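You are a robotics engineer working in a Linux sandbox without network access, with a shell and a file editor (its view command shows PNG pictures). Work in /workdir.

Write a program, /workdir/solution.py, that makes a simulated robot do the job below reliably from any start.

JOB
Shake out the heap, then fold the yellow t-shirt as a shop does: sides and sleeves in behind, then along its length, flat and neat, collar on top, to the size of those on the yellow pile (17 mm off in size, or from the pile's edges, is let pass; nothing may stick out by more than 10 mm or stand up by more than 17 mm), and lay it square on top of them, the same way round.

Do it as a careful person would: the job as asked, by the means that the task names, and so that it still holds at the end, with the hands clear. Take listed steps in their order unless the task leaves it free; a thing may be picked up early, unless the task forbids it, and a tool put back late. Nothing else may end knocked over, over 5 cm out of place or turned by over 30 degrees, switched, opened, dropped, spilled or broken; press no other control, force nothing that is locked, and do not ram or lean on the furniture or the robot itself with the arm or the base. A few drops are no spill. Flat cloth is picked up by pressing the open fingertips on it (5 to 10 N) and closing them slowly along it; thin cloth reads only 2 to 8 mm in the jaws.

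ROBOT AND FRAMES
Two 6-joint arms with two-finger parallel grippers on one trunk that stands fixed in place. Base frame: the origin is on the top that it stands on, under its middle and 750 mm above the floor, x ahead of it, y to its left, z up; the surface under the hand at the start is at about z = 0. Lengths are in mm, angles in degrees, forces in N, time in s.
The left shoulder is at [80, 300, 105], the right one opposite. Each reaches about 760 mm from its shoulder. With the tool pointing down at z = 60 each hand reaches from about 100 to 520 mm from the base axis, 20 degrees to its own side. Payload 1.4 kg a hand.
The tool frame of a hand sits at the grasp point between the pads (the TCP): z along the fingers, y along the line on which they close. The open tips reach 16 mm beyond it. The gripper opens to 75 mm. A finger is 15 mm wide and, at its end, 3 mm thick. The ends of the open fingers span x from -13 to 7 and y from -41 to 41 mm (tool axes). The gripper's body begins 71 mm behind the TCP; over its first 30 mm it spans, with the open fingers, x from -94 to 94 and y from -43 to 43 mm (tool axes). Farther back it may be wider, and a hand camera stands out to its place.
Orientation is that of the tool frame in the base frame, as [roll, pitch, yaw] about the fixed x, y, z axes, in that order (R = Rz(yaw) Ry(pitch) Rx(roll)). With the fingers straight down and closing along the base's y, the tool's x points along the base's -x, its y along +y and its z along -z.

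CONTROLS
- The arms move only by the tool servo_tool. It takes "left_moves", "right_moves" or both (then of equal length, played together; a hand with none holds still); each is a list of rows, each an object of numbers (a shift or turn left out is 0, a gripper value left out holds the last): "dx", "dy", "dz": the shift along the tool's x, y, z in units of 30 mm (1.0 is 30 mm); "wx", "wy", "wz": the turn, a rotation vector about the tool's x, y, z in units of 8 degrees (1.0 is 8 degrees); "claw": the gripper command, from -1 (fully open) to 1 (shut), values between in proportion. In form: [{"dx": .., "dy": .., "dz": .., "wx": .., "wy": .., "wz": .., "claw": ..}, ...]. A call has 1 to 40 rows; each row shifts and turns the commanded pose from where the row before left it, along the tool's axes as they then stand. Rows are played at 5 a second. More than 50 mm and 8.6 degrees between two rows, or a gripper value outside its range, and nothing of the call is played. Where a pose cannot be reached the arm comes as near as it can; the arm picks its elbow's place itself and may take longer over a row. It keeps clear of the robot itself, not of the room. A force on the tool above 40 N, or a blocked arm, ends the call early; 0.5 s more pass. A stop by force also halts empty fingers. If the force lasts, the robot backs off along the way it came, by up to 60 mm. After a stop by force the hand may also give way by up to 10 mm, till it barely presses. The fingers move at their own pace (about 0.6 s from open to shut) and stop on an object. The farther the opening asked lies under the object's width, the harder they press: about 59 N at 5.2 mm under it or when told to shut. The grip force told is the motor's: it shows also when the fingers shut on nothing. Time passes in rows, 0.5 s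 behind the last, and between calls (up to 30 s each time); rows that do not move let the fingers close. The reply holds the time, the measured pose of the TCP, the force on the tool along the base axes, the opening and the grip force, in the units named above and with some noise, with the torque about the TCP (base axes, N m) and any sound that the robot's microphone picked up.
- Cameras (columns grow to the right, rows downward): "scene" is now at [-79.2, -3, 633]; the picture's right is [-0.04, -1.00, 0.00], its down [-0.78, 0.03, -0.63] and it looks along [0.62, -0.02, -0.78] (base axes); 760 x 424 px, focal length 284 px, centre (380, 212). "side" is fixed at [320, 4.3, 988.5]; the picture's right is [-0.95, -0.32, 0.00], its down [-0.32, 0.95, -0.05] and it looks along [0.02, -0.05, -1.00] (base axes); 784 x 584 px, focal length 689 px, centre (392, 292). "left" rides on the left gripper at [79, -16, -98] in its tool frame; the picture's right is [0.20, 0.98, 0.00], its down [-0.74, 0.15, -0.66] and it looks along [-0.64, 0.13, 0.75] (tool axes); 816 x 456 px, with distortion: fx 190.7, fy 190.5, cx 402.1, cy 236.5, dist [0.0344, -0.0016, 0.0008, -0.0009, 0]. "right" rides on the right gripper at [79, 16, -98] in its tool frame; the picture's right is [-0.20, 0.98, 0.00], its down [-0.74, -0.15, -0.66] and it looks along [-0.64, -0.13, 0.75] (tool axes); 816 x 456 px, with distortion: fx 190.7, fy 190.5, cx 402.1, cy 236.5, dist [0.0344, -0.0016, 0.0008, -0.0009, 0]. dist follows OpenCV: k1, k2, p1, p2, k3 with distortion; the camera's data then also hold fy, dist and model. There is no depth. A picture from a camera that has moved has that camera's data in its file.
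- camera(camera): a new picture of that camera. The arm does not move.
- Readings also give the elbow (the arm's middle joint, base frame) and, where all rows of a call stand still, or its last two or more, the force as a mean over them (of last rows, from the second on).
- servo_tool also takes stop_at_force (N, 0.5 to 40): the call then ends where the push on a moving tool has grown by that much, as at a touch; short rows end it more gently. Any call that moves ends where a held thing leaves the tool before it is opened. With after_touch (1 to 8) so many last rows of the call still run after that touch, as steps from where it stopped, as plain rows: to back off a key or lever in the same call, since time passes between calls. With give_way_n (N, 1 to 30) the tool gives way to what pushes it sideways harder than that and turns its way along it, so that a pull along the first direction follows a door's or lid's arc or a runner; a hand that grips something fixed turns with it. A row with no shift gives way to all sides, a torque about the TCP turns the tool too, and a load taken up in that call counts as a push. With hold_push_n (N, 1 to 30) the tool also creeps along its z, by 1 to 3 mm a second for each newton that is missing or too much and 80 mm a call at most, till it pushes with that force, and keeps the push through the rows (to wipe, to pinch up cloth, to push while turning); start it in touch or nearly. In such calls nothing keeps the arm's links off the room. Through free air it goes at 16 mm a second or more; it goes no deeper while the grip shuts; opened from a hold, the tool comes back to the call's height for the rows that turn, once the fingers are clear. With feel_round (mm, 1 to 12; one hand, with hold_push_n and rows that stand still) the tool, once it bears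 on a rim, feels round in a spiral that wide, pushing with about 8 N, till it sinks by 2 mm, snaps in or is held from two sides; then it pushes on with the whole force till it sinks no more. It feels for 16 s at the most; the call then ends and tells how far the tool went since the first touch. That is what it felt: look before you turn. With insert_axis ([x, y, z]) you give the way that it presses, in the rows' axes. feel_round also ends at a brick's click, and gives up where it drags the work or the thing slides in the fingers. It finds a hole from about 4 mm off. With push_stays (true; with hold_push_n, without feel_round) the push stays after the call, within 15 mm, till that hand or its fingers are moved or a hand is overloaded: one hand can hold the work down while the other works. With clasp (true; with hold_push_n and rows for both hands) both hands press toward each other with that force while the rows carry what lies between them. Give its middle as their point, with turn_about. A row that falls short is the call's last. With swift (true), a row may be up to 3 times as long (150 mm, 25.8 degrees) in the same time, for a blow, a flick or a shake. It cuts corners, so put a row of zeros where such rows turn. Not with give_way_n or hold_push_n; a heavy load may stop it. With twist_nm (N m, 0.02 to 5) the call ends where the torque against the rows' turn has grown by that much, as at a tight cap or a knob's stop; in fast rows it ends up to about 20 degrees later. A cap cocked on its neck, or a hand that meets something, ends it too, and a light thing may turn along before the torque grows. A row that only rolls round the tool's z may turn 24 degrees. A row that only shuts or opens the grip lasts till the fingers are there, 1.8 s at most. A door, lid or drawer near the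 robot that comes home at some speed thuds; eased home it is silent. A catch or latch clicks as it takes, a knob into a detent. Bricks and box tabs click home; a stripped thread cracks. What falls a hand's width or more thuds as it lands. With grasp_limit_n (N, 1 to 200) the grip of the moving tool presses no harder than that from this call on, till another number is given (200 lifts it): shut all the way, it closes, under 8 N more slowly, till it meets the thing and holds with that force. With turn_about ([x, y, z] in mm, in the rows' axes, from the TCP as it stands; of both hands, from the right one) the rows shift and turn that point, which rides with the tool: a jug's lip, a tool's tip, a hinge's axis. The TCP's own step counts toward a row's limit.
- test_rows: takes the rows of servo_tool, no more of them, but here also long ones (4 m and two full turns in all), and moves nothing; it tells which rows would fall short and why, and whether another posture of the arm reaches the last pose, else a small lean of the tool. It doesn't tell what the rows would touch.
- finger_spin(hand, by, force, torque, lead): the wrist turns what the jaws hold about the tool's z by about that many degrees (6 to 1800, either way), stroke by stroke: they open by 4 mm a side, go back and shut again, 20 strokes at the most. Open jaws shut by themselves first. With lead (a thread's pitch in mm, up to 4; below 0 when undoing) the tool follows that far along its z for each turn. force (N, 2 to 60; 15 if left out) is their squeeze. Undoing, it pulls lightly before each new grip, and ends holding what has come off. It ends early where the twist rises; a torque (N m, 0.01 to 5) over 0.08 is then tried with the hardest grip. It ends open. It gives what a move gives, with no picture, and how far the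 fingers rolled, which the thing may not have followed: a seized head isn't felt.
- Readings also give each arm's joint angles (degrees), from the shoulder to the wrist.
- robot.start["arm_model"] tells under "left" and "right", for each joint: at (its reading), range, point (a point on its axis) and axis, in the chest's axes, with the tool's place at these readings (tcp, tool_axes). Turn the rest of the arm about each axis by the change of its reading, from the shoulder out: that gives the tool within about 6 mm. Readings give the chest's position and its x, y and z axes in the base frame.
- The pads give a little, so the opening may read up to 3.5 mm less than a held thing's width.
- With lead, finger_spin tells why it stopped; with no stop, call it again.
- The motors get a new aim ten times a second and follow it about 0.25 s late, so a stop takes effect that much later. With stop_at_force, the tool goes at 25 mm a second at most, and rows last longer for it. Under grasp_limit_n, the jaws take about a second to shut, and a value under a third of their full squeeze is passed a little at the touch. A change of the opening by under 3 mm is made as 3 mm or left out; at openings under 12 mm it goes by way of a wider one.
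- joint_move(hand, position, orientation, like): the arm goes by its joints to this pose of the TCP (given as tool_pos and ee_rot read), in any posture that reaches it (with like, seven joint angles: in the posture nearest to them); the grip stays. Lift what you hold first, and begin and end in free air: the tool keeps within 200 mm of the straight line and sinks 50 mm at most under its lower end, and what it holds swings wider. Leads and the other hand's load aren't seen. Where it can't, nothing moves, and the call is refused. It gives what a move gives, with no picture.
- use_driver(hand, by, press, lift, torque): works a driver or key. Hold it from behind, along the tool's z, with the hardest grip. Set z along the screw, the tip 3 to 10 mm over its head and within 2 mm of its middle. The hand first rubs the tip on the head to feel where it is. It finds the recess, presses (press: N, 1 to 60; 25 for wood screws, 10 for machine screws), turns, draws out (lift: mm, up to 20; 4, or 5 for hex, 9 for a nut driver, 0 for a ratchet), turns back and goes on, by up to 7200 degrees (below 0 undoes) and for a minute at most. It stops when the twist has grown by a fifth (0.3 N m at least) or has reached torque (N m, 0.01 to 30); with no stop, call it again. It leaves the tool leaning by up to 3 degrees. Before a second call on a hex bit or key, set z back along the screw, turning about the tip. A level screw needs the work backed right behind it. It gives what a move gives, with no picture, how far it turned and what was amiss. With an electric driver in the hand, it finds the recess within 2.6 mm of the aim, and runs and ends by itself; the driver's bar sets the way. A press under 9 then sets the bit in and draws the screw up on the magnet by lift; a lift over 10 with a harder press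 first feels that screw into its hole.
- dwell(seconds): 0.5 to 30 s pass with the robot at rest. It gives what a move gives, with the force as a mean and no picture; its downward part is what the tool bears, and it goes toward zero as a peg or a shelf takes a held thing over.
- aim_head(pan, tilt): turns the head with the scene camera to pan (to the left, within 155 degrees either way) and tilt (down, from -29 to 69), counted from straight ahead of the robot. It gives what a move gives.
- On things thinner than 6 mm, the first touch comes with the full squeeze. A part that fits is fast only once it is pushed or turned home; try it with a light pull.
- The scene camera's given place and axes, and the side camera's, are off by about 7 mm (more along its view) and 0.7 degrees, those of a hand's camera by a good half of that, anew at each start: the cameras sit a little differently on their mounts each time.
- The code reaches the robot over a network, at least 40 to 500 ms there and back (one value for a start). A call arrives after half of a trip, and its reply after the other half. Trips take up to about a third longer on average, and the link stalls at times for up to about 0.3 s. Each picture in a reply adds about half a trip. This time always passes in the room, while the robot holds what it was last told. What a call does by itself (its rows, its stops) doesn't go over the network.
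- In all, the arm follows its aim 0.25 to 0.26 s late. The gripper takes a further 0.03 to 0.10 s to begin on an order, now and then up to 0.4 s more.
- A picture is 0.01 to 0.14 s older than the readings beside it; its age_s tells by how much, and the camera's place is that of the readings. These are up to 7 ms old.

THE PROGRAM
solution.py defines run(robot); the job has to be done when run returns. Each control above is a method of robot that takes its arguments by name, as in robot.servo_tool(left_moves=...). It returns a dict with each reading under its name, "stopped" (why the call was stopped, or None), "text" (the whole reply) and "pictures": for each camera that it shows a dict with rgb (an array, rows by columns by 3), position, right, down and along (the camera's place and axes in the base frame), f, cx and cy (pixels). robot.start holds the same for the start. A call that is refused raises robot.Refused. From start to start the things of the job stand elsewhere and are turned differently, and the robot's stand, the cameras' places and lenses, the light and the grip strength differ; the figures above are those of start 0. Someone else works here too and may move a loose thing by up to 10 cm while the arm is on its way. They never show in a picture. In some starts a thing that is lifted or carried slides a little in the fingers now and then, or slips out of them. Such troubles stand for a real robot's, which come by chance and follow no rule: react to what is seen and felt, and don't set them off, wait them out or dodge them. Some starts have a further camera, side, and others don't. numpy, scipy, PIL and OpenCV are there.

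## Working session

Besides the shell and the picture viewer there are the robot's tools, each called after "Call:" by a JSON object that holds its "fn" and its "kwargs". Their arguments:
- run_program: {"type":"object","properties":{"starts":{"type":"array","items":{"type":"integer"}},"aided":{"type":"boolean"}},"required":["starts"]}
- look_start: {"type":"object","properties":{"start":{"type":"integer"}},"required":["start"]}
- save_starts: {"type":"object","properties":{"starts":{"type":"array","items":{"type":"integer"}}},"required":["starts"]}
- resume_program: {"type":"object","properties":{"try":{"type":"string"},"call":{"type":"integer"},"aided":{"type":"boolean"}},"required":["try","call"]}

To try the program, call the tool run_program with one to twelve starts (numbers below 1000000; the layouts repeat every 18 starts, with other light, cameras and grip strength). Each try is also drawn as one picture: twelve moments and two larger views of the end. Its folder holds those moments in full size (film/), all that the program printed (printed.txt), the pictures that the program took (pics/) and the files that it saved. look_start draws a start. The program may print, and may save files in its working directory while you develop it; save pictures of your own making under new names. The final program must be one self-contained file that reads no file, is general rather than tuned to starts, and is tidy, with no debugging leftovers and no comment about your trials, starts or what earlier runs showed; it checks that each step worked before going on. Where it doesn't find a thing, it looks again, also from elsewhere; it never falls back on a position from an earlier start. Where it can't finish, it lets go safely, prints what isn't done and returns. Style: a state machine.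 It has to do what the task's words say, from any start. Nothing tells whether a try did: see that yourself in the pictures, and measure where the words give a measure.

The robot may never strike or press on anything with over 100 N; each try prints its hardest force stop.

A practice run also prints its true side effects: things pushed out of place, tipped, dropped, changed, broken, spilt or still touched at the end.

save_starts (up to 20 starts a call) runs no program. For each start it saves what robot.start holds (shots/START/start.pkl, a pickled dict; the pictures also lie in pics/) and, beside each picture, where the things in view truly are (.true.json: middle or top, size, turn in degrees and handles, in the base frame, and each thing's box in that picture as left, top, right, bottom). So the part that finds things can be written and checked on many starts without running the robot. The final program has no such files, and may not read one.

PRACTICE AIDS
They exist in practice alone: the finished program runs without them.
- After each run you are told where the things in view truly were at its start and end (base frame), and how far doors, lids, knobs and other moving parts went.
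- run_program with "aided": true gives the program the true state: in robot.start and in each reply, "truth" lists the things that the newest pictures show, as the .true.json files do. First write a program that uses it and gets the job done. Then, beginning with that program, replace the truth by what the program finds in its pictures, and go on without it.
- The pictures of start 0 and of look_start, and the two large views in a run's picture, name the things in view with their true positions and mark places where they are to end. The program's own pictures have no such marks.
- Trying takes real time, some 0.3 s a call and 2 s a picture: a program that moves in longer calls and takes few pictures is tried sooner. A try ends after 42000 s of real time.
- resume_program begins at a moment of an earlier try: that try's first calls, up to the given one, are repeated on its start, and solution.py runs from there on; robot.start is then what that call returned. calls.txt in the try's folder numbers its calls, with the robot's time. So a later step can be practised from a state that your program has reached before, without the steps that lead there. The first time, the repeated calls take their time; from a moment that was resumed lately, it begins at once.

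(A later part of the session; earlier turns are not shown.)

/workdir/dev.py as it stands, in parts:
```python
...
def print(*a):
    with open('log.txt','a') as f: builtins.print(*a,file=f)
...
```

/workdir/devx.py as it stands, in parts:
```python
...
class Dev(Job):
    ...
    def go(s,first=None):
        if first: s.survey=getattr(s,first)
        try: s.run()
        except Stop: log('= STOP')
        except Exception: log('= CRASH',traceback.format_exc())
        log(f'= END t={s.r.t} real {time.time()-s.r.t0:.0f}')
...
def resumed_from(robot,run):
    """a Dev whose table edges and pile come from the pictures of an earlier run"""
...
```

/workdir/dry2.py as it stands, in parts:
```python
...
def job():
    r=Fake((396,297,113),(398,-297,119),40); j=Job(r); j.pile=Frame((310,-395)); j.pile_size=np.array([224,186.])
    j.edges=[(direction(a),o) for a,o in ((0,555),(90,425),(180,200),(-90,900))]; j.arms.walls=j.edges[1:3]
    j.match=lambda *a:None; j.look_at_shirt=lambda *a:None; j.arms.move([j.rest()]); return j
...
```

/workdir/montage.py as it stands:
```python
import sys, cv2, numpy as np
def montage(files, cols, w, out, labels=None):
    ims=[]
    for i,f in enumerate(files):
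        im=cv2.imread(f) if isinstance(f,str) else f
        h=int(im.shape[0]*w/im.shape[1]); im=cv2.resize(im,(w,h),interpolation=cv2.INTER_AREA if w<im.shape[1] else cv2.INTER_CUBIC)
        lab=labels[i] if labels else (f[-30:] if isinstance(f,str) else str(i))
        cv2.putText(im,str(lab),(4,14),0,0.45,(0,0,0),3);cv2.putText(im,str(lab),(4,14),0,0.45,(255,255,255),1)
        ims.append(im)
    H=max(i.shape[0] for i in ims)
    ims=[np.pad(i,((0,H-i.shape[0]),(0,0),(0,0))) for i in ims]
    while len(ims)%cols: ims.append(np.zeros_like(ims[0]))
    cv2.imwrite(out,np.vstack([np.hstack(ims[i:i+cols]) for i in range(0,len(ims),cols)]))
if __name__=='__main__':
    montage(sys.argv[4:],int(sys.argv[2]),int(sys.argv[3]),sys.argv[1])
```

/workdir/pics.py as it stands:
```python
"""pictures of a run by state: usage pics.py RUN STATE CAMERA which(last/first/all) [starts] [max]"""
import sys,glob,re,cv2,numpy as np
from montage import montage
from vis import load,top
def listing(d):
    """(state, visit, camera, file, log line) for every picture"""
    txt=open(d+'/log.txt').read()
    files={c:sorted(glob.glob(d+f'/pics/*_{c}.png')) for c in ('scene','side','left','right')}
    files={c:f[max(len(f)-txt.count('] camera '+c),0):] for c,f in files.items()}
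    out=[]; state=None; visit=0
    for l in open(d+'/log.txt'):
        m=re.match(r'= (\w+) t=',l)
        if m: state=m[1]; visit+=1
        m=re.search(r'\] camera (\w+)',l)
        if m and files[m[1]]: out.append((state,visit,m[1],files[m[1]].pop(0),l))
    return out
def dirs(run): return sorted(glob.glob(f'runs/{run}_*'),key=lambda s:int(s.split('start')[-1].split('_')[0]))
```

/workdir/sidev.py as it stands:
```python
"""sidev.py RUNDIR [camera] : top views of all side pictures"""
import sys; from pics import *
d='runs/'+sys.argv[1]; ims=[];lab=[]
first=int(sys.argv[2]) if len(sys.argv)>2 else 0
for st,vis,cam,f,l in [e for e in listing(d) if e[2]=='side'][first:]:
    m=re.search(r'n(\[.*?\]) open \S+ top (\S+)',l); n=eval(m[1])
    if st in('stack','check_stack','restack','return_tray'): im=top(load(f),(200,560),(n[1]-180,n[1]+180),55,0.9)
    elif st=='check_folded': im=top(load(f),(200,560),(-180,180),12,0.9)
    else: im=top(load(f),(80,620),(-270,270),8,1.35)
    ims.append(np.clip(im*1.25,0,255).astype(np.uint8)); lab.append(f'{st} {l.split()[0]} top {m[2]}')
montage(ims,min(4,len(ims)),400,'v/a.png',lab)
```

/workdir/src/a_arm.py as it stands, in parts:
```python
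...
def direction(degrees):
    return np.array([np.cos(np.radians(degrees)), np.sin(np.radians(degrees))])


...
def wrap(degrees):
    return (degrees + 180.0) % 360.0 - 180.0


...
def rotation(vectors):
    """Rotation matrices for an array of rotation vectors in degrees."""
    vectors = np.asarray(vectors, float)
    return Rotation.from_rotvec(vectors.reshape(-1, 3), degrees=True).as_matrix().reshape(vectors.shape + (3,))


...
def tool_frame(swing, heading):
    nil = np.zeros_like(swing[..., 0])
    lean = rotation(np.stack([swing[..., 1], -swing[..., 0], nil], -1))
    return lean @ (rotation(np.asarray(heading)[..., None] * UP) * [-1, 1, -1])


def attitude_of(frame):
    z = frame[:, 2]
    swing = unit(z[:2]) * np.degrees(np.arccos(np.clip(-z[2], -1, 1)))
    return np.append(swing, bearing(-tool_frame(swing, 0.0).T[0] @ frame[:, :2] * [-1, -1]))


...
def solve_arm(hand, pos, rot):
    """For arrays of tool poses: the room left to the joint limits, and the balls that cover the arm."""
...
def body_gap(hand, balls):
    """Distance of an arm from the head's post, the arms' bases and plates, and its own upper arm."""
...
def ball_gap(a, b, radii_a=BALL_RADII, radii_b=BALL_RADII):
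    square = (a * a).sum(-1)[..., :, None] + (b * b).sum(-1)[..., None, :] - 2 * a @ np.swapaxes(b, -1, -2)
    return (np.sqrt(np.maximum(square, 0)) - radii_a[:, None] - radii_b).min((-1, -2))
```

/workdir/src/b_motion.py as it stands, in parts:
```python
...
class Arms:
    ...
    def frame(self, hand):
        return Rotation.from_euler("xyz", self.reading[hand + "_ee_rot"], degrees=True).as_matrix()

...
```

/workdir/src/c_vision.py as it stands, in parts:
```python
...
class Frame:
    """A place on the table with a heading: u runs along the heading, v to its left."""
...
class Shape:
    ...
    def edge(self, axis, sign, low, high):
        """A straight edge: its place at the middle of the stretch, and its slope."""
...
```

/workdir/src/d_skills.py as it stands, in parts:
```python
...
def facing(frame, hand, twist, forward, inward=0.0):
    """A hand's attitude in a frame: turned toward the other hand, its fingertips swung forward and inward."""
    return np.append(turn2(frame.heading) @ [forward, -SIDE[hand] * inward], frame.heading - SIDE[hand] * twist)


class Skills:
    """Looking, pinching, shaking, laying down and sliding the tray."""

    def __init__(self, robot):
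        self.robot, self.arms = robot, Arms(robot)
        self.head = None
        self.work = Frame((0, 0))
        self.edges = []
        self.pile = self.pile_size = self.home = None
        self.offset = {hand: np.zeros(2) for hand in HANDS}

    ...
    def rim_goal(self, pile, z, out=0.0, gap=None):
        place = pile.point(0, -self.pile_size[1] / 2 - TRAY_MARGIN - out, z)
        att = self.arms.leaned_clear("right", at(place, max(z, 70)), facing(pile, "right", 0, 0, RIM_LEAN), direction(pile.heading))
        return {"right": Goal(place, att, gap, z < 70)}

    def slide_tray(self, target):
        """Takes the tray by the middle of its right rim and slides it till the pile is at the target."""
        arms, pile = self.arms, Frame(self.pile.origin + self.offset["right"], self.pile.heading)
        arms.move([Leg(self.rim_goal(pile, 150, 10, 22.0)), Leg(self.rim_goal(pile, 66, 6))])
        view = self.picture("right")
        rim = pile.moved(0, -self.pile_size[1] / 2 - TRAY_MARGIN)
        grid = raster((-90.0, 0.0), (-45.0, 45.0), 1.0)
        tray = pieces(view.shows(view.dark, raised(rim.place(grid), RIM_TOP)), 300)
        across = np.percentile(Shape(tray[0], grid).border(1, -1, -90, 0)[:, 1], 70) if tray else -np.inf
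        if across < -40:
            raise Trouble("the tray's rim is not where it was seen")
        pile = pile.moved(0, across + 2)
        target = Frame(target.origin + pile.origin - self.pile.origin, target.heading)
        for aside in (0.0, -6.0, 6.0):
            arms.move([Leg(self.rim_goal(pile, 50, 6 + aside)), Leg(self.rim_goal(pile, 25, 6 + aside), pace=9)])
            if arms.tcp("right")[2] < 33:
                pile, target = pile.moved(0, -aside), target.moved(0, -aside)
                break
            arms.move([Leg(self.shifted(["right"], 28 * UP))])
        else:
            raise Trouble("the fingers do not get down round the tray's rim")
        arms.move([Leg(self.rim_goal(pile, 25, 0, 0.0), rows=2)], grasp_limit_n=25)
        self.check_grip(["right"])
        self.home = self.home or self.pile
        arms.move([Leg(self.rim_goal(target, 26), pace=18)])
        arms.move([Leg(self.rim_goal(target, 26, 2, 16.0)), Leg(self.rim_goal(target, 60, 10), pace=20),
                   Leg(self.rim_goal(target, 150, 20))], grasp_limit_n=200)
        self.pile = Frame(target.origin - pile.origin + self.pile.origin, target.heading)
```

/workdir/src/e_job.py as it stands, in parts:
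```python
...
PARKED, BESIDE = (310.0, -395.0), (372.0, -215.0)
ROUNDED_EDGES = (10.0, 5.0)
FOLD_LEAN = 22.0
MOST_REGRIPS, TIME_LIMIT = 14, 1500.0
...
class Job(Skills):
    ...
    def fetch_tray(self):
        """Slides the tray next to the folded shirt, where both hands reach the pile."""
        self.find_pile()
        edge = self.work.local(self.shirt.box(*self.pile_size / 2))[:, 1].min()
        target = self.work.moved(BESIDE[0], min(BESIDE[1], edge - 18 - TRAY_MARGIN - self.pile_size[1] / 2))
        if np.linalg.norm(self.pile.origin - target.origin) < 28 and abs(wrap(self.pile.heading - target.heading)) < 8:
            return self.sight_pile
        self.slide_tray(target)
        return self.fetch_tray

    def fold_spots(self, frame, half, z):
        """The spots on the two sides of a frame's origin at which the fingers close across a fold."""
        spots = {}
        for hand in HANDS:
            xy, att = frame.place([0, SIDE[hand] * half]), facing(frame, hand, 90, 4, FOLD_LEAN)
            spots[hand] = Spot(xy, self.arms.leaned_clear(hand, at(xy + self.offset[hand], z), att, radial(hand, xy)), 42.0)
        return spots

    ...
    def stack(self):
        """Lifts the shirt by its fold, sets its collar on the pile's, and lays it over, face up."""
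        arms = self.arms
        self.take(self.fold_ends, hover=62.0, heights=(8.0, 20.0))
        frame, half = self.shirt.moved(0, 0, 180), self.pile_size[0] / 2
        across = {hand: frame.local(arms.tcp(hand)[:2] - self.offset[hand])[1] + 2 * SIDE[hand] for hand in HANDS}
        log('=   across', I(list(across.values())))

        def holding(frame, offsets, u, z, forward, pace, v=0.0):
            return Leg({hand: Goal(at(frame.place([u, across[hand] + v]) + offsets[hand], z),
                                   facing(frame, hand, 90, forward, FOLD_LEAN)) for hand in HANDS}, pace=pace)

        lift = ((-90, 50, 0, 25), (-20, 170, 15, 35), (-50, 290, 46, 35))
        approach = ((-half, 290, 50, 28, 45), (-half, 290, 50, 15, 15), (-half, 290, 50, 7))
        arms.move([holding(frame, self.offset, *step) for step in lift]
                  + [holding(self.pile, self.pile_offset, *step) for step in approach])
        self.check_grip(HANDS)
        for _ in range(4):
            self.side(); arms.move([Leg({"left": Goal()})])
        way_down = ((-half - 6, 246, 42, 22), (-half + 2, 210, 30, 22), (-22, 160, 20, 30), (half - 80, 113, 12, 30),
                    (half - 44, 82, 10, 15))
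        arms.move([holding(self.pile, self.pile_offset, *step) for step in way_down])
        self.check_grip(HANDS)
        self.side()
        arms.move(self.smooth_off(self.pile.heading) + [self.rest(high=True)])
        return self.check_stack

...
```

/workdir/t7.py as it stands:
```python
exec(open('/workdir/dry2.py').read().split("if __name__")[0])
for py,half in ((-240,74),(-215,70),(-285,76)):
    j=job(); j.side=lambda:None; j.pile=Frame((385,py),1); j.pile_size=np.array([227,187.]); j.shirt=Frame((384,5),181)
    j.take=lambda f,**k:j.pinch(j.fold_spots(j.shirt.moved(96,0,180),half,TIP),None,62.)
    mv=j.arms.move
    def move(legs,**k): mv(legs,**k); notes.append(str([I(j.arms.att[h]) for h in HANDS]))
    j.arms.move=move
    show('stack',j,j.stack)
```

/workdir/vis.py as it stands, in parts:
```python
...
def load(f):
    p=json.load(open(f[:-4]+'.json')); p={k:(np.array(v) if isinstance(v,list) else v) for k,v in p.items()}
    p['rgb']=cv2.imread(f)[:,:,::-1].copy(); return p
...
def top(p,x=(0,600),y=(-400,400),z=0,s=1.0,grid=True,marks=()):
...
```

```bash
cd /workdir && python - <<'EOF'
p='src/e_job.py'; s=open(p).read()
def rep(a,b,n=1):
    global s
    assert s.count(a)==n,(a,s.count(a))
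    s=s.replace(a,b)
rep("ROUNDED_EDGES = (10.0, 5.0)","ROUNDED_EDGES = (8.0, 6.0)")
rep("(-50, 290, 46, 35))","(-50, 290, 55, 35))")
rep("((-half, 290, 50, 28, 45), (-half, 290, 50, 15, 15), (-half, 290, 50, 7))","((-half, 290, 68, 28, 45), (-half, 290, 68, 15, 15), (-half, 290, 68, 7))")
rep("((-half - 6, 246, 42, 22), (-half + 2, 210, 30, 22),","((-half - 6, 246, 60, 22), (-half + 2, 210, 48, 22),")
rep("(-22, 160, 20, 30)","(-22, 160, 25, 30)")
open(p,'w').write(s)
EOF
python t7.py | sed 's/\(\[\[[^]]*\], \[[^]]*\]\]\) \1 \1 \1 \1/\1/'; sed -i 's/Frame((385,py),1)/Frame((400,py),1)/' t7.py;  python t7.py | sed 's/\(\[\[[^]]*\], \[[^]]*\]\]\) \1 \1 \1 \1/\1/'
cat > solution.py <<'EOF'
exec(open('/workdir/devx.py').read())
@guarded
def run(robot):
    j=resumed_from(robot,'046_start139'); j.limit=420; j.max_troubles=1; j.stop_at='check_stack'
    j.pile=Frame((381.8,-242.5),1.3); j.pile_size=np.array([229,189.]); j.shirt=Frame((384,5),181)
    j.pile_offset=dict(left=np.array([14,-21.]),right=np.array([12,-12.])); j.offset=dict(j.pile_offset)
    j.go('stack')
EOF
sed -n 116,122p runs/049_start139/calls.txt
```

```text
stack 23.6s [[4, -22, -89], [4, 22, 91]] [[4, -22, -89], [4, 22, 91]] [[4, -22, -89], [4, 22, 91]] [[68, -21, -89], [48, 25, 83]] [[20, -33, -89], [5, 22, 91]] [[57, 5, 5], [62, -6, -5]]
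stack 24.4s STRAIN 0.89 STRAIN 0.89 STRAIN 0.89 STRAIN 0.89 [[4, -22, -89], [4, 22, 91]] STRAIN 0.89 [[4, -22, -89], [4, 22, 91]] STRAIN 0.89 [[4, -22, -89], [4, 22, 91]] [[66, -16, -89], [48, 22, 75]] [[19, -31, -89], [0, 22, 91]] [[62, 6, 5], [62, -6, -5]]
stack 24.4s [[4, -22, -89], [4, 22, 91]] [[4, -22, -89], [4, 22, 91]] [[4, -22, -89], [4, 22, 91]] [[70, -25, -89], [72, 22, 51]] [[72, -30, -81], [72, 22, 51]] [[72, -30, -81], [72, 22, 51]] [[72, -30, -81], [72, 22, 51]] [[72, -30, -81], [72, 22, 51]] [[24, -40, -89], [5, 23, 91]] [[57, 5, 5], [62, -6, -5]]
stack 23.6s [[4, -22, -89], [4, 22, 91]] [[4, -22, -89], [4, 22, 91]] [[4, -22, -89], [4, 22, 91]] [[68, -21, -89], [48, 25, 83]] [[22, -35, -89], [5, 22, 91]] [[62, 6, 5], [62, -6, -5]]
stack 24.4s STRAIN 0.89 STRAIN 0.89 STRAIN 0.89 STRAIN 0.89 [[4, -22, -89], [4, 22, 91]] STRAIN 0.89 [[4, -22, -89], [4, 22, 91]] STRAIN 0.89 [[4, -22, -89], [4, 22, 91]] [[66, -16, -89], [53, 22, 75]] [[21, -33, -89], [0, 22, 91]] [[62, 6, 5], [62, -6, -5]]
stack 23.8s [[4, -22, -89], [4, 22, 91]] [[4, -22, -89], [4, 22, 91]] [[4, -22, -89], [4, 22, 91]] [[70, -25, -89], [58, 26, 75]] [[26, -41, -89], [5, 23, 91]] [[57, 5, 5], [62, -6, -5]]
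116 205.7 s servo_tool
117 205.8 s camera
118 206.0 s camera
119 209.6 s servo_tool
120 211.0 s aim_head
121 211.1 s camera
122 215.4 s servo_tool
```

```bash
cd /workdir && cat > t8.py <<'EOF'
exec(open('/workdir/dry2.py').read().split("if __name__")[0])
j=job(); fr0=Frame((0,0))
for x,py,z in ((275,-240,290),(275,-215,290),(275,-285,290),(300,-240,290),(300,-285,290),(275,-240,246),(275,-240,210),(300,-240,246)):
    print(x,py,z)
    for inw in (14,22,30):
        o=[]
        for fw in (20,30,40,50,60,70,80):
            B={};S={}
            for h in HANDS:
                att=facing(fr0,h,90,fw,inw); S[h],B[h]=solve_arm(h,np.array([x,py+SIDE[h]*76,z]),tool_frame(att[:2],att[2]))
            o.append(f"{fw}:L{S['left']:.0f} R{S['right']:.0f}/{body_gap('right',B['right']):.0f} g{ball_gap(B['left'],B['right']):.0f}")
        print('  ',inw,' | '.join(o))
EOF
python t8.py
```

```text
275 -240 290
   14 20:L-48 R-10/125 g-13 | 30:L-39 R1/148 g-16 | 40:L-30 R12/155 g-19 | 50:L-20 R23/150 g-22 | 60:L-9 R32/146 g-23 | 70:L4 R25/145 g-19 | 80:L16 R16/112 g-16
   22 20:L-34 R-13/113 g8 | 30:L-26 R-2/141 g3 | 40:L-16 R8/155 g-2 | 50:L-6 R19/142 g-7 | 60:L6 R27/129 g-12 | 70:L19 R26/124 g-17 | 80:L20 R17/110 g-23
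   30 20:L-20 R-17/98 g30 | 30:L-11 R-8/123 g24 | 40:L-2 R2/147 g18 | 50:L9 R13/120 g11 | 60:L20 R20/94 g3 | 70:L31 R28/75 g-4 | 80:L25 R18/70 g-12
275 -215 290
   14 20:L-39 R-8/136 g-13 | 30:L-30 R3/150 g-16 | 40:L-21 R14/156 g-19 | 50:L-11 R25/151 g-22 | 60:L1 R34/147 g-23 | 70:L14 R25/146 g-19 | 80:L16 R17/112 g-16
   22 20:L-26 R-9/129 g8 | 30:L-17 R2/149 g3 | 40:L-7 R13/156 g-2 | 50:L3 R24/151 g-7 | 60:L15 R33/147 g-12 | 70:L27 R24/146 g-17 | 80:L20 R15/109 g-23
   30 20:L-12 R-12/116 g30 | 30:L-3 R-2/144 g24 | 40:L7 R10/156 g18 | 50:L18 R22/149 g11 | 60:L30 R34/143 g3 | 70:L31 R24/144 g-4 | 80:L25 R15/103 g-12
275 -285 290
   14 20:L-64 R-14/103 g-13 | 30:L-56 R-4/132 g-16 | 40:L-47 R6/147 g-19 | 50:L-38 R9/117 g-22 | 60:L-27 R11/88 g-26 | 70:L-15 R16/62 g-31 | 80:L3 R22/44 g-21
   22 20:L-50 R-19/87 g8 | 30:L-42 R-10/112 g3 | 40:L-33 R-1/135 g-2 | 50:L-23 R0/116 g-7 | 60:L-12 R2/83 g-12 | 70:L1 R9/51 g-17 | 80:L16 R20/23 g-23
   30 20:L-36 R-25/69 g30 | 30:L-27 R-18/91 g24 | 40:L-18 R-10/111 g18 | 50:L-8 R-11/128 g11 | 60:L3 R-11/102 g3 | 70:L15 R-5/69 g-4 | 80:L24 R9/24 g-12
300 -240 290
   14 20:L-50 R-8/131 g-13 | 30:L-41 R4/158 g-16 | 40:L-31 R15/172 g-19 | 50:L-21 R27/167 g-22 | 60:L-9 R33/164 g-23 | 70:L5 R30/152 g-19 | 80:L18 R22/110 g-16
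   22 20:L-37 R-11/120 g8 | 30:L-28 R1/152 g3 | 40:L-18 R13/172 g-2 | 50:L-7 R25/157 g-7 | 60:L6 R30/148 g-12 | 70:L20 R30/148 g-17 | 80:L23 R22/108 g-23
   30 20:L-23 R-15/107 g30 | 30:L-14 R-3/136 g24 | 40:L-3 R9/164 g18 | 50:L8 R21/138 g11 | 60:L20 R27/119 g3 | 70:L33 R32/109 g-4 | 80:L28 R23/103 g-12
300 -285 290
   14 20:L-66 R-12/111 g-13 | 30:L-58 R-1/143 g-16 | 40:L-48 R10/163 g-19 | 50:L-38 R15/137 g-22 | 60:L-27 R18/114 g-23 | 70:L-14 R23/96 g-19 | 80:L4 R26/87 g-16
   22 20:L-53 R-16/96 g8 | 30:L-44 R-6/125 g3 | 40:L-34 R5/153 g-2 | 50:L-24 R9/132 g-7 | 60:L-12 R13/102 g-12 | 70:L1 R21/76 g-17 | 80:L16 R28/59 g-23
   30 20:L-39 R-22/80 g30 | 30:L-29 R-12/106 g24 | 40:L-20 R-2/131 g18 | 50:L-9 R1/140 g11 | 60:L2 R6/106 g3 | 70:L15 R17/72 g-4 | 80:L27 R20/45 g-12
275 -240 246
   14 20:L-33 R0/128 g-13 | 30:L-25 R10/130 g-16 | 40:L-16 R20/124 g-19 | 50:L-6 R30/119 g-22 | 60:L4 R28/117 g-23 | 70:L16 R18/105 g-19 | 80:L16 R9/68 g-16
   22 20:L-19 R-3/126 g8 | 30:L-11 R7/131 g3 | 40:L-2 R16/124 g-2 | 50:L8 R23/120 g-7 | 60:L19 R27/117 g-12 | 70:L27 R19/105 g-17 | 80:L20 R10/67 g-23
   30 20:L-5 R-7/122 g30 | 30:L4 R1/130 g24 | 40:L13 R11/124 g18 | 50:L23 R15/110 g11 | 60:L34 R20/87 g3 | 70:L31 R23/72 g-4 | 80:L25 R11/62 g-12
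275 -240 210
   14 20:L-22 R8/114 g-13 | 30:L-14 R17/107 g-16 | 40:L-5 R26/102 g-19 | 50:L4 R30/99 g-22 | 60:L14 R23/98 g-23 | 70:L24 R13/71 g-19 | 80:L16 R3/33 g-16
   22 20:L-8 R5/114 g8 | 30:L1 R13/107 g3 | 40:L10 R21/102 g-2 | 50:L19 R23/99 g-7 | 60:L29 R25/98 g-12 | 70:L27 R14/71 g-17 | 80:L20 R3/31 g-23
   30 20:L7 R0/114 g30 | 30:L16 R9/107 g24 | 40:L25 R12/102 g18 | 50:L34 R15/99 g11 | 60:L39 R20/84 g3 | 70:L31 R18/71 g-4 | 80:L25 R5/26 g-12
300 -240 246
   14 20:L-36 R2/144 g-13 | 30:L-27 R13/149 g-16 | 40:L-17 R23/143 g-19 | 50:L-7 R31/139 g-22 | 60:L4 R33/138 g-23 | 70:L18 R24/108 g-19 | 80:L18 R16/66 g-16
   22 20:L-22 R-0/142 g8 | 30:L-13 R10/149 g3 | 40:L-3 R21/143 g-2 | 50:L8 R27/139 g-7 | 60:L19 R30/138 g-12 | 70:L30 R25/107 g-17 | 80:L23 R16/64 g-23
   30 20:L-8 R-4/133 g30 | 30:L1 R6/148 g24 | 40:L11 R17/143 g18 | 50:L22 R21/130 g11 | 60:L33 R27/114 g3 | 70:L34 R27/106 g-4 | 80:L28 R17/59 g-12
```

```bash
cd /workdir && python - <<'EOF'
p='src/d_skills.py'; s=open(p).read()
s=s.replace('''

class Skills:''','''

def pitched(frame, hand, inward, pitch):
    """The attitude of a hand that holds an edge which runs across a frame: leaned inward, then pitched about that edge."""
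    att = facing(frame, hand, 90, 0, inward)
    return attitude_of(rotation(-pitch * at(direction(frame.heading + 90), 0.0)) @ tool_frame(att[:2], att[2]))


class Skills:''')
open(p,'w').write(s)
EOF
sed -i 's/att=facing(fr0,h,90,fw,inw)/att=pitched(fr0,h,inw,fw)/; s/for inw in (14,22,30)/for inw in (22,28)/; s/(300,-240,290),(300,-285,290),/(300,-285,290),/; s/,(300,-240,246))/,(370,-240,160),(460,-240,82),(460,-285,82))/' t8.py; python t8.py
```

```text
275 -240 290
   22 20:L-34 R-14/106 g15 | 30:L-24 R-5/131 g15 | 40:L-14 R5/150 g15 | 50:L-2 R8/133 g15 | 60:L12 R7/108 g15 | 70:L27 R9/84 g15 | 80:L28 R16/65 g15
   28 20:L-24 R-18/92 g34 | 30:L-14 R-10/113 g34 | 40:L-3 R-2/133 g34 | 50:L9 R-4/125 g34 | 60:L23 R-7/96 g34 | 70:L38 R-7/68 g34 | 80:L34 R1/42 g34
275 -215 290
   22 20:L-26 R-10/122 g15 | 30:L-16 R-0/147 g15 | 40:L-5 R10/155 g15 | 50:L7 R20/149 g15 | 60:L21 R22/145 g15 | 70:L33 R23/136 g15 | 80:L28 R17/112 g15
   28 20:L-16 R-14/110 g34 | 30:L-5 R-4/134 g34 | 40:L6 R5/152 g34 | 50:L18 R12/144 g34 | 60:L32 R11/125 g34 | 70:L39 R13/106 g34 | 80:L34 R18/93 g34
275 -285 290
   22 20:L-50 R-20/81 g15 | 30:L-40 R-13/103 g15 | 40:L-30 R-11/123 g15 | 50:L-19 R-16/124 g15 | 60:L-6 R-21/97 g15 | 70:L9 R-25/73 g15 | 80:L25 R-20/48 g6
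   28 20:L-39 R-26/66 g34 | 30:L-30 R-19/85 g34 | 40:L-19 R-22/101 g34 | 50:L-8 R-30/111 g34 | 60:L5 R-39/112 g31 | 70:L20 R-51/105 g11 | 80:L33 R-55/97 g-5
300 -285 290
   22 20:L-52 R-18/90 g15 | 30:L-42 R-8/116 g15 | 40:L-32 R-4/140 g15 | 50:L-20 R-6/137 g15 | 60:L-6 R-7/107 g15 | 70:L9 R-4/79 g15 | 80:L25 R6/52 g15
   28 20:L-42 R-23/75 g34 | 30:L-32 R-14/98 g34 | 40:L-21 R-14/120 g34 | 50:L-9 R-18/135 g34 | 60:L5 R-21/125 g34 | 70:L19 R-22/100 g34 | 80:L34 R-13/71 g34
275 -240 246
   22 20:L-19 R-4/125 g15 | 30:L-9 R4/130 g15 | 40:L1 R10/123 g15 | 50:L13 R8/119 g15 | 60:L25 R7/103 g15 | 70:L33 R9/81 g15 | 80:L28 R15/65 g15
   28 20:L-8 R-8/119 g34 | 30:L1 R-1/129 g34 | 40:L12 R-0/124 g34 | 50:L24 R-4/113 g34 | 60:L37 R-7/85 g34 | 70:L39 R-7/59 g34 | 80:L34 R1/35 g34
275 -240 210
   22 20:L-7 R3/114 g15 | 30:L2 R11/107 g15 | 40:L12 R10/101 g15 | 50:L23 R8/95 g15 | 60:L36 R7/81 g15 | 70:L33 R9/71 g15 | 80:L28 R9/39 g15
   28 20:L4 R-0/114 g34 | 30:L13 R3/107 g34 | 40:L24 R-0/102 g34 | 50:L35 R-4/93 g34 | 60:L45 R-7/78 g34 | 70:L39 R-7/53 g34 | 80:L34 R1/32 g34
370 -240 160
   22 20:L-8 R19/175 g15 | 30:L4 R19/168 g15 | 40:L16 R19/155 g15 | 50:L29 R19/132 g15 | 60:L42 R20/89 g15 | 70:L43 R16/46 g15 | 80:L39 R6/3 g15
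   28 20:L2 R14/171 g34 | 30:L14 R14/167 g34 | 40:L27 R13/152 g34 | 50:L39 R14/138 g34 | 60:L52 R15/96 g34 | 70:L50 R18/53 g34 | 80:L41 R8/10 g34
460 -240 82
   22 20:L-13 R22/212 g15 | 30:L1 R21/218 g15 | 40:L14 R22/175 g15 | 50:L27 R22/133 g15 | 60:L39 R23/93 g15 | 70:L48 R19/59 g15 | 80:L39 R13/36 g15
   28 20:L-3 R18/208 g34 | 30:L10 R18/223 g34 | 40:L24 R18/181 g34 | 50:L36 R19/140 g34 | 60:L47 R20/100 g34 | 70:L48 R20/66 g34 | 80:L38 R15/43 g34
460 -285 82
   22 20:L-30 R14/206 g15 | 30:L-17 R14/223 g15 | 40:L-4 R14/188 g15 | 50:L8 R15/146 g15 | 60:L19 R17/106 g15 | 70:L28 R20/72 g15 | 80:L34 R16/48 g15
   28 20:L-20 R10/201 g34 | 30:L-7 R9/217 g34 | 40:L6 R9/197 g34 | 50:L17 R10/157 g34 | 60:L28 R13/118 g34 | 70:L36 R17/83 g34 | 80:L39 R19/58 g34
```

```bash
cd /workdir && python - <<'EOF'
p='src/e_job.py'; s=open(p).read()
def rep(a,b,n=1):
    global s
    assert s.count(a)==n,(a,s.count(a))
    s=s.replace(a,b)
rep("facing(frame, hand, 90, forward, FOLD_LEAN)) for","pitched(frame, hand, FOLD_LEAN, forward)) for")
rep("facing(frame, hand, 90, 4, FOLD_LEAN)","pitched(frame, hand, FOLD_LEAN, 4)")
rep("FOLD_LEAN = 22.0","FOLD_LEAN = 23.0")
rep("((-half, 290, 68, 28, 45), (-half, 290, 68, 15, 15), (-half, 290, 68, 7))","((-half, 290, 60, 28, 45), (-half, 290, 60, 15, 15), (-half, 290, 60, 7))")
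rep("(-50, 290, 55, 35))","(-50, 290, 50, 35))")
rep("((-half - 6, 246, 60, 22), (-half + 2, 210, 48, 22),","((-half - 6, 246, 50, 22), (-half + 2, 210, 40, 22),")
rep("edge - 18 - TRAY_MARGIN","edge - 12 - TRAY_MARGIN")
rep("< 28 and abs(wrap(self.pile.heading","< 20 and abs(wrap(self.pile.heading")
open(p,'w').write(s)
p='src/d_skills.py'; s=open(p).read()
rep("""        arms.move([Leg(self.rim_goal(target, 26), pace=18)])
""","""        arms.move([Leg(self.rim_goal(target, 26), pace=18)])
        lag = (arms.pos["right"] - arms.tcp("right"))[:2]
        arms.move([Leg(self.rim_goal(Frame(target.origin + lag, target.heading), 26), pace=12)])
""")
open(p,'w').write(s)
EOF
sed -i 's/Frame((400,py),1)/Frame((385,py),1)/; s/(-285,76)/(-260,76)/' t7.py; python t7.py | sed 's/\(\[\[[^]]*\], \[[^]]*\]\]\) \1 \1 \1 \1/\1/'
```

```text
stack 22.8s [[4, -23, -90], [3, 23, 92]] [[4, -23, -90], [3, 23, 92]] [[4, -23, -90], [3, 23, 92]] [[57, -27, -102], [51, 29, 96]] [[20, -34, -91], [4, 23, 93]] [[57, 5, 5], [62, -6, -5]]
stack 23.6s STRAIN 0.64 STRAIN 0.64 STRAIN 0.64 STRAIN 0.64 [[4, -23, -90], [3, 23, 92]] STRAIN 0.64 [[4, -23, -90], [3, 23, 92]] STRAIN 0.64 [[4, -23, -90], [3, 23, 92]] [[55, -22, -102], [41, 28, 96]] [[18, -32, -91], [-1, 23, 93]] [[62, 6, 5], [62, -6, -5]]
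stack 23.4s [[4, -23, -90], [3, 23, 92]] [[4, -23, -90], [3, 23, 92]] [[4, -23, -90], [3, 23, 92]] [[58, -29, -102], [75, 25, 104]] [[21, -36, -91], [9, 23, 93]] [[57, 5, 5], [62, -6, -5]]
```

Call:
{"fn": "resume_program", "kwargs": {"try": "049_start139", "call": 119, "aided": true}}

```text
start 139: the program ran to its end; ended at 244 s after 20 calls; force stops 0; side effects: rs tray was pushed out of place; picture: runs/050_start139/film.png
truly, at the start (base frame, mm): yellow t-shirt middle [319.0, -73.0, 33.0], its own corners (two of the hem, then the upper outer ends) [[336.0, -55.0, 1.0], [323.0, -105.0, 2.0], [345.0, -160.0, 1.0], [274.0, -20.0, 1.0]], the middle of its top edge [319.0, -99.0, 69.0], 18% lying open; folded yellow t-shirt middle [309.0, -438.0, 35.0], turned 102.0 degrees; folded yellow t-shirt middle [305.0, -438.0, 14.0], turned 100.0 degrees; stock tray middle [308.0, -435.0, 11.0], turned 101.0 degrees
truly, at the end (base frame, mm): yellow t-shirt middle [398.0, -261.0, 62.0], its own corners (two of the hem, then the upper outer ends) [[316.0, -364.0, 47.0], [365.0, -201.0, 54.0], [320.0, -267.0, 76.0], [346.0, -300.0, 58.0]], the middle of its top edge [290.0, -252.0, 49.0], 28% lying open; folded yellow t-shirt middle [390.0, -253.0, 35.0], turned 90.0 degrees; folded yellow t-shirt middle [389.0, -247.0, 14.0], turned 88.0 degrees; stock tray middle [390.0, -249.0, 11.0], turned 89.0 degrees
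```

```bash
cd /workdir && cat runs/050_start139/log.txt | cut -c1-230; python sidev.py 050_start139
```

```text
edges [(-1, 544.1640509859649), (89, 432.3174967559065), (179, 186.63271592232954), (-91, 895.2251271719219)] pile [303, -421] 10 [217.5 182.2]
= stack t=0 #0
 #1 [2s t=211.6] aim_head  
 #2 [2s t=] camera scene  [[490,-68,13],[470,38,7],[416,-25,9],[408,-45,15]] n[495,4,2] open 0.28 top 38.0
 #3 [5s t=215.1]    | l13 [304,67,62] e[3,1,0] a[4,-23,-90] F[1,0,1] g41.8/0 | r13 [301,-89,62] e[0,-1,0] a[4,23,91] F[1,1,1] g41.8/0
 #4 [6s t=] camera left 
    match left [288, 83] offset [8, -6]
 #5 [7s t=] camera right 
    match right [289, -76] offset [9, 0]
 #6 [21s t=217.6]    | l7 [306,71,25] e[10,-6,18] a[4,-23,-90] F[-2,0,11] g41.5/0 | r7 [304,-70,21] e[6,5,14] a[4,23,91] F[0,-1,8] g41.8/0
 #7 [93s t=224.4]    | l4 [302,73,25] e[16,-11,14] a[4,-23,-90] F[0,0,5] g6.4/25 | r4 [310,-67,24] e[17,14,17] a[4,23,91] F[1,0,6] g6.7/25
=   across [77, -73]
 #8 [145s t=230.7]    | l27 [281,-189,289] e[2,0,-1] a[58,-29,-102] F[1,-7,5] g4.9/55 | r27 [279,-331,287] e[-2,0,-3] a[48,30,89] F[0,2,-3] g6.4/23
 #9 [146s t=] camera side  [[318,-356,113],[335,-218,105],[286,-292,123],[319,-306,148]] n[285,-271,65] open 0.1 top 297.0
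 #10 [153s t=231.8]    | l1 [282,-189,289] e[2,0,-1] a[58,-29,-102] F[0,-1,2] g4.9/55
 #11 [155s t=] camera side  [[318,-356,113],[336,-219,105],[287,-292,123],[319,-307,148]] n[286,-271,65] open 0.11 top 297.0
 #12 [162s t=232.8]    | l1 [282,-189,289] e[2,0,-1] a[58,-29,-102] F[0,-1,-1] g4.9/55
 #13 [164s t=] camera side  [[318,-357,113],[335,-219,105],[286,-292,123],[319,-307,148]] n[285,-271,65] open 0.11 top 297.0
 #14 [171s t=233.8]    | l1 [282,-189,289] e[2,0,-1] a[58,-29,-102] F[0,-1,0] g4.9/55
 #15 [173s t=] camera side  [[318,-357,113],[335,-219,105],[287,-292,123],[319,-307,148]] n[285,-271,65] open 0.11 top 297.0
 #16 [180s t=234.8]    | l1 [282,-189,289] e[2,0,-1] a[58,-29,-102] F[0,0,1] g4.9/55
 #17 [225s t=239.0]    | l17 [464,-188,88] e[-1,-3,6] a[23,-38,-91] F[-4,4,-1] g4.9/55 | r17 [463,-327,84] e[-3,-1,2] a[4,24,93] F[-3,2,-1] g6.4/22
 #18 [228s t=] camera side  [[316,-364,48],[366,-201,54],[321,-267,77],[346,-301,59]] n[290,-253,50] open 0.25 top 97.0
 #19 [248s t=243.8]    | l20 [270,319,400] e[0,-1,0] a[62,6,5] F[0,-1,2] g22.3/0 | r20 [271,-319,401] e[1,1,1] a[62,-6,-5] F[1,0,-3] g21.8/0
= check_stack t=243.8 #19
 #20 [249s t=] camera side  [[316,-364,47],[365,-201,54],[320,-267,76],[346,-300,58]] n[290,-252,49] open 0.28 top 91.0
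= STOP
= END t=243.8 real 249
```

View /workdir/v/a.png

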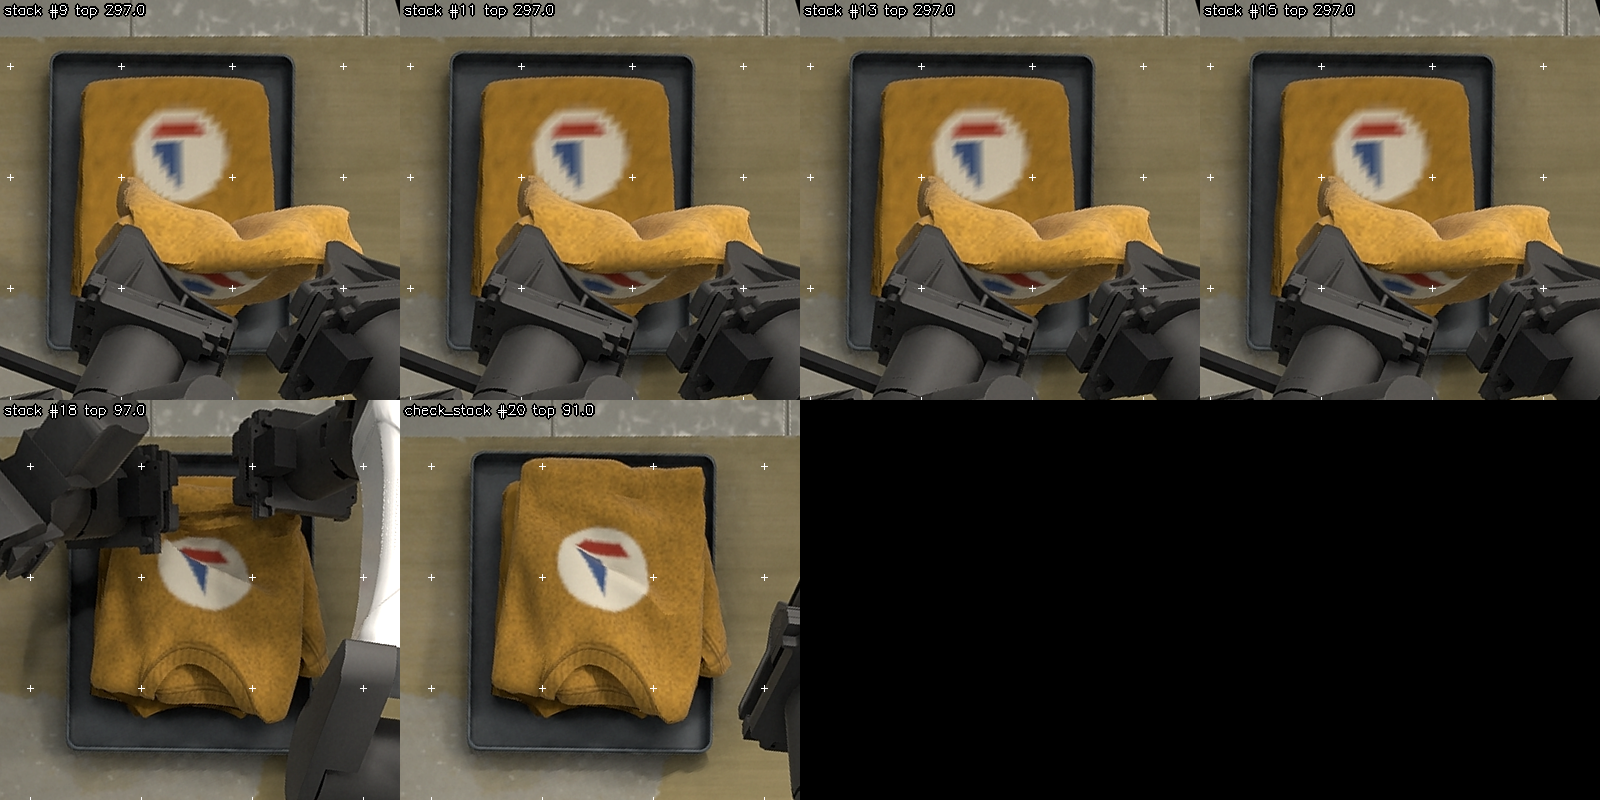

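```bash
cd /workdir && ls runs | sed -n 1,200p | awk -F_ '{print $1}' | uniq | tr '\n' ' '; for r in runs/04[0-2]_*; do echo $r; done; d=$(ls -d runs/041_*|head -1); cat $d/solution.py | head -70; cut -c1-220 $d/log.txt | tail -40; python - <<'EOF'
from pics import *
import glob
d=glob.glob('runs/041_*')[0]
fs=sorted(glob.glob(d+'/pics/*_side.png'))[-8:]
montage([np.clip(top(load(f),(180,600),(-400,120),40,1.0)*1.25,0,255).astype(np.uint8) for f in fs],4,400,'v/a.png',[f[-12:] for f in fs])
EOF
```

```text
003 004 005 006 007 008 009 010 011 012 013 014 015 016 017 018 019 020 021 023 024 025 026 027 028 029 030 031 032 033 034 035 036 037 038 039 040 041 042 043 044 045 046 047 048 049 050 runs/040_start26
runs/041_start26
runs/042_start26
exec(open('/workdir/devx.py').read())
@guarded
def run(robot):
    j=resumed(robot); j.max_troubles=1; j.stop_at='return_tray'
    j.offset={'left':np.array([-18.,-3]),'right':np.array([-10.,2])}; j.far_offset={'left':np.array([-6.,6]),'right':np.array([-12.,2])}
    j.shirt=Frame((135,0),2.5); j.go('fold_length')
= stack t=165.5 #29
 #30 [100s t=166.5]    | l1 [272,320,397] e[2,0,-3] a[57,5,5] F[0,-1,-2] g21.8/0 | r1 [265,-320,402] e[-5,0,2] a[57,-5,-5] F[0,-1,0] g15.7/0
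 #31 [101s t=167.7] aim_head  
 #32 [101s t=] camera scene  [[459,-22,20],[441,25,5],[386,4,11],[390,52,16]] n[482,22,2] open 0.29 top 41.0
 #33 [104s t=172.3]    | l16 [302,-156,99] e[2,1,-2] a[21,-21,-87] F[1,-3,0] g54.7/0 | r16 [300,-311,105] e[-3,-1,4] a[19,23,93] F[0,0,0] g53.8/0
 #34 [104s t=] camera left 
    match left [306, -163] offset [-8, 8]
 #35 [105s t=] camera right 
    match right [314, -313] offset [-10, 24]
 #36 [107s t=176.5]    | l15 [331,319,230] e[1,-1,0] a[30,2,4] F[-3,-2,-3] g54.7/0 | r15 [326,-319,232] e[-4,1,2] a[30,-2,-4] F[-1,0,0] g53.8/0
 #37 [108s t=177.9] aim_head  
 #38 [109s t=] camera scene  [[459,-22,20],[441,25,5],[386,4,11],[390,52,16]] n[482,22,2] open 0.29 top 41.0
 #39 [110s t=181.7]    | l14 [458,92,67] e[3,1,1] a[-9,-24,-91] F[-8,2,-3] g54.7/0 | r14 [443,-61,74] e[-4,2,8] a[-8,25,89] F[-6,-4,-1] g53.8/0
 #40 [111s t=] camera left 
    match left [461, 85] offset [-4, 6]
 #41 [112s t=] camera right 
    match right [459, -65] offset [-3, 8]
 #42 [124s t=184.3]    | l8 [460,89,23] e[3,-2,23] a[-13,-22,-91] F[0,1,10] g54.4/0 | r8 [452,-55,23] e[-3,2,23] a[-13,22,89] F[4,1,9] g53.4/0
 #43 [196s t=191.0]    | l3 [455,88,22] e[2,-5,20] a[-13,-22,-91] F[3,-1,7] g4.8/56 | r3 [451,-54,26] e[-9,4,24] a[-13,22,89] F[-2,0,5] g7.7/13
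    grip 69.9
 #44 [198s t=] camera side  [[452,-17,28],[454,25,7],[398,4,12],[403,51,15]] n[467,22,8] open 0.25 top 36.0
 #45 [200s t=] camera scene  [[452,-17,28],[454,25,7],[398,4,12],[403,51,15]] n[467,22,8] open 0.25 top 36.0
 #46 [203s t=] camera left 
 #47 [205s t=] camera right 
 #48 [254s t=196.4]    | l20 [478,-146,290] e[-1,0,-5] a[60,-36,-87] F[-5,7,-4] g4.5/56 | r20 [478,-276,296] e[-7,2,0] a[71,32,101] F[-1,0,-1] g6.7/8
 #49 [255s t=] camera side  [[475,-237,299],[492,-210,283],[508,-234,223],[502,-182,218]] n[499,-205,302] open 0.1 top 317.0
 #50 [257s t=] camera scene  [[475,-237,299],[492,-210,283],[506,-235,222],[501,-182,218]] n[499,-205,302] open 0.1 top 317.0
 #51 [300s t=200.6]    | l16 [290,-157,81] e[4,-1,1] a[36,-24,-87] F[1,-3,1] g4.5/56 | r16 [290,-289,86] e[-1,0,6] a[38,29,109] F[2,-1,2] g6.7/8
 #52 [302s t=] camera side  [[284,-249,80],[306,-219,67],[379,-234,63],[375,-184,55]] n[312,-212,84] open 0.24 top 96.0
 #53 [305s t=] camera scene  [[284,-249,80],[306,-219,67],[379,-234,63],[375,-184,55]] n[312,-212,84] open 0.24 top 96.0
 #54 [308s t=] camera left 
 #55 [311s t=] camera right 
 #56 [338s t=208.4]    | l29 [273,321,401] e[3,1,1] a[57,5,5] F[0,-2,-4] g21.8/0 | r29 [264,-321,405] e[-6,-1,5] a[57,-5,-5] F[0,-2,3] g21.8/0
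= check_stack t=208.4 #56
 #57 [338s t=] camera side  [[278,-252,60],[301,-220,61],[379,-235,63],[375,-185,55]] n[277,-213,69] open 0.26 top 90.0
 #58 [339s t=209.9] aim_head  
 #59 [340s t=] camera scene  [[278,-252,60],[301,-220,61],[379,-235,63],[375,-185,55]] n[277,-213,69] open 0.26 top 90.0
= return_tray t=209.9 #59
= STOP
= END t=209.9 real 340
```

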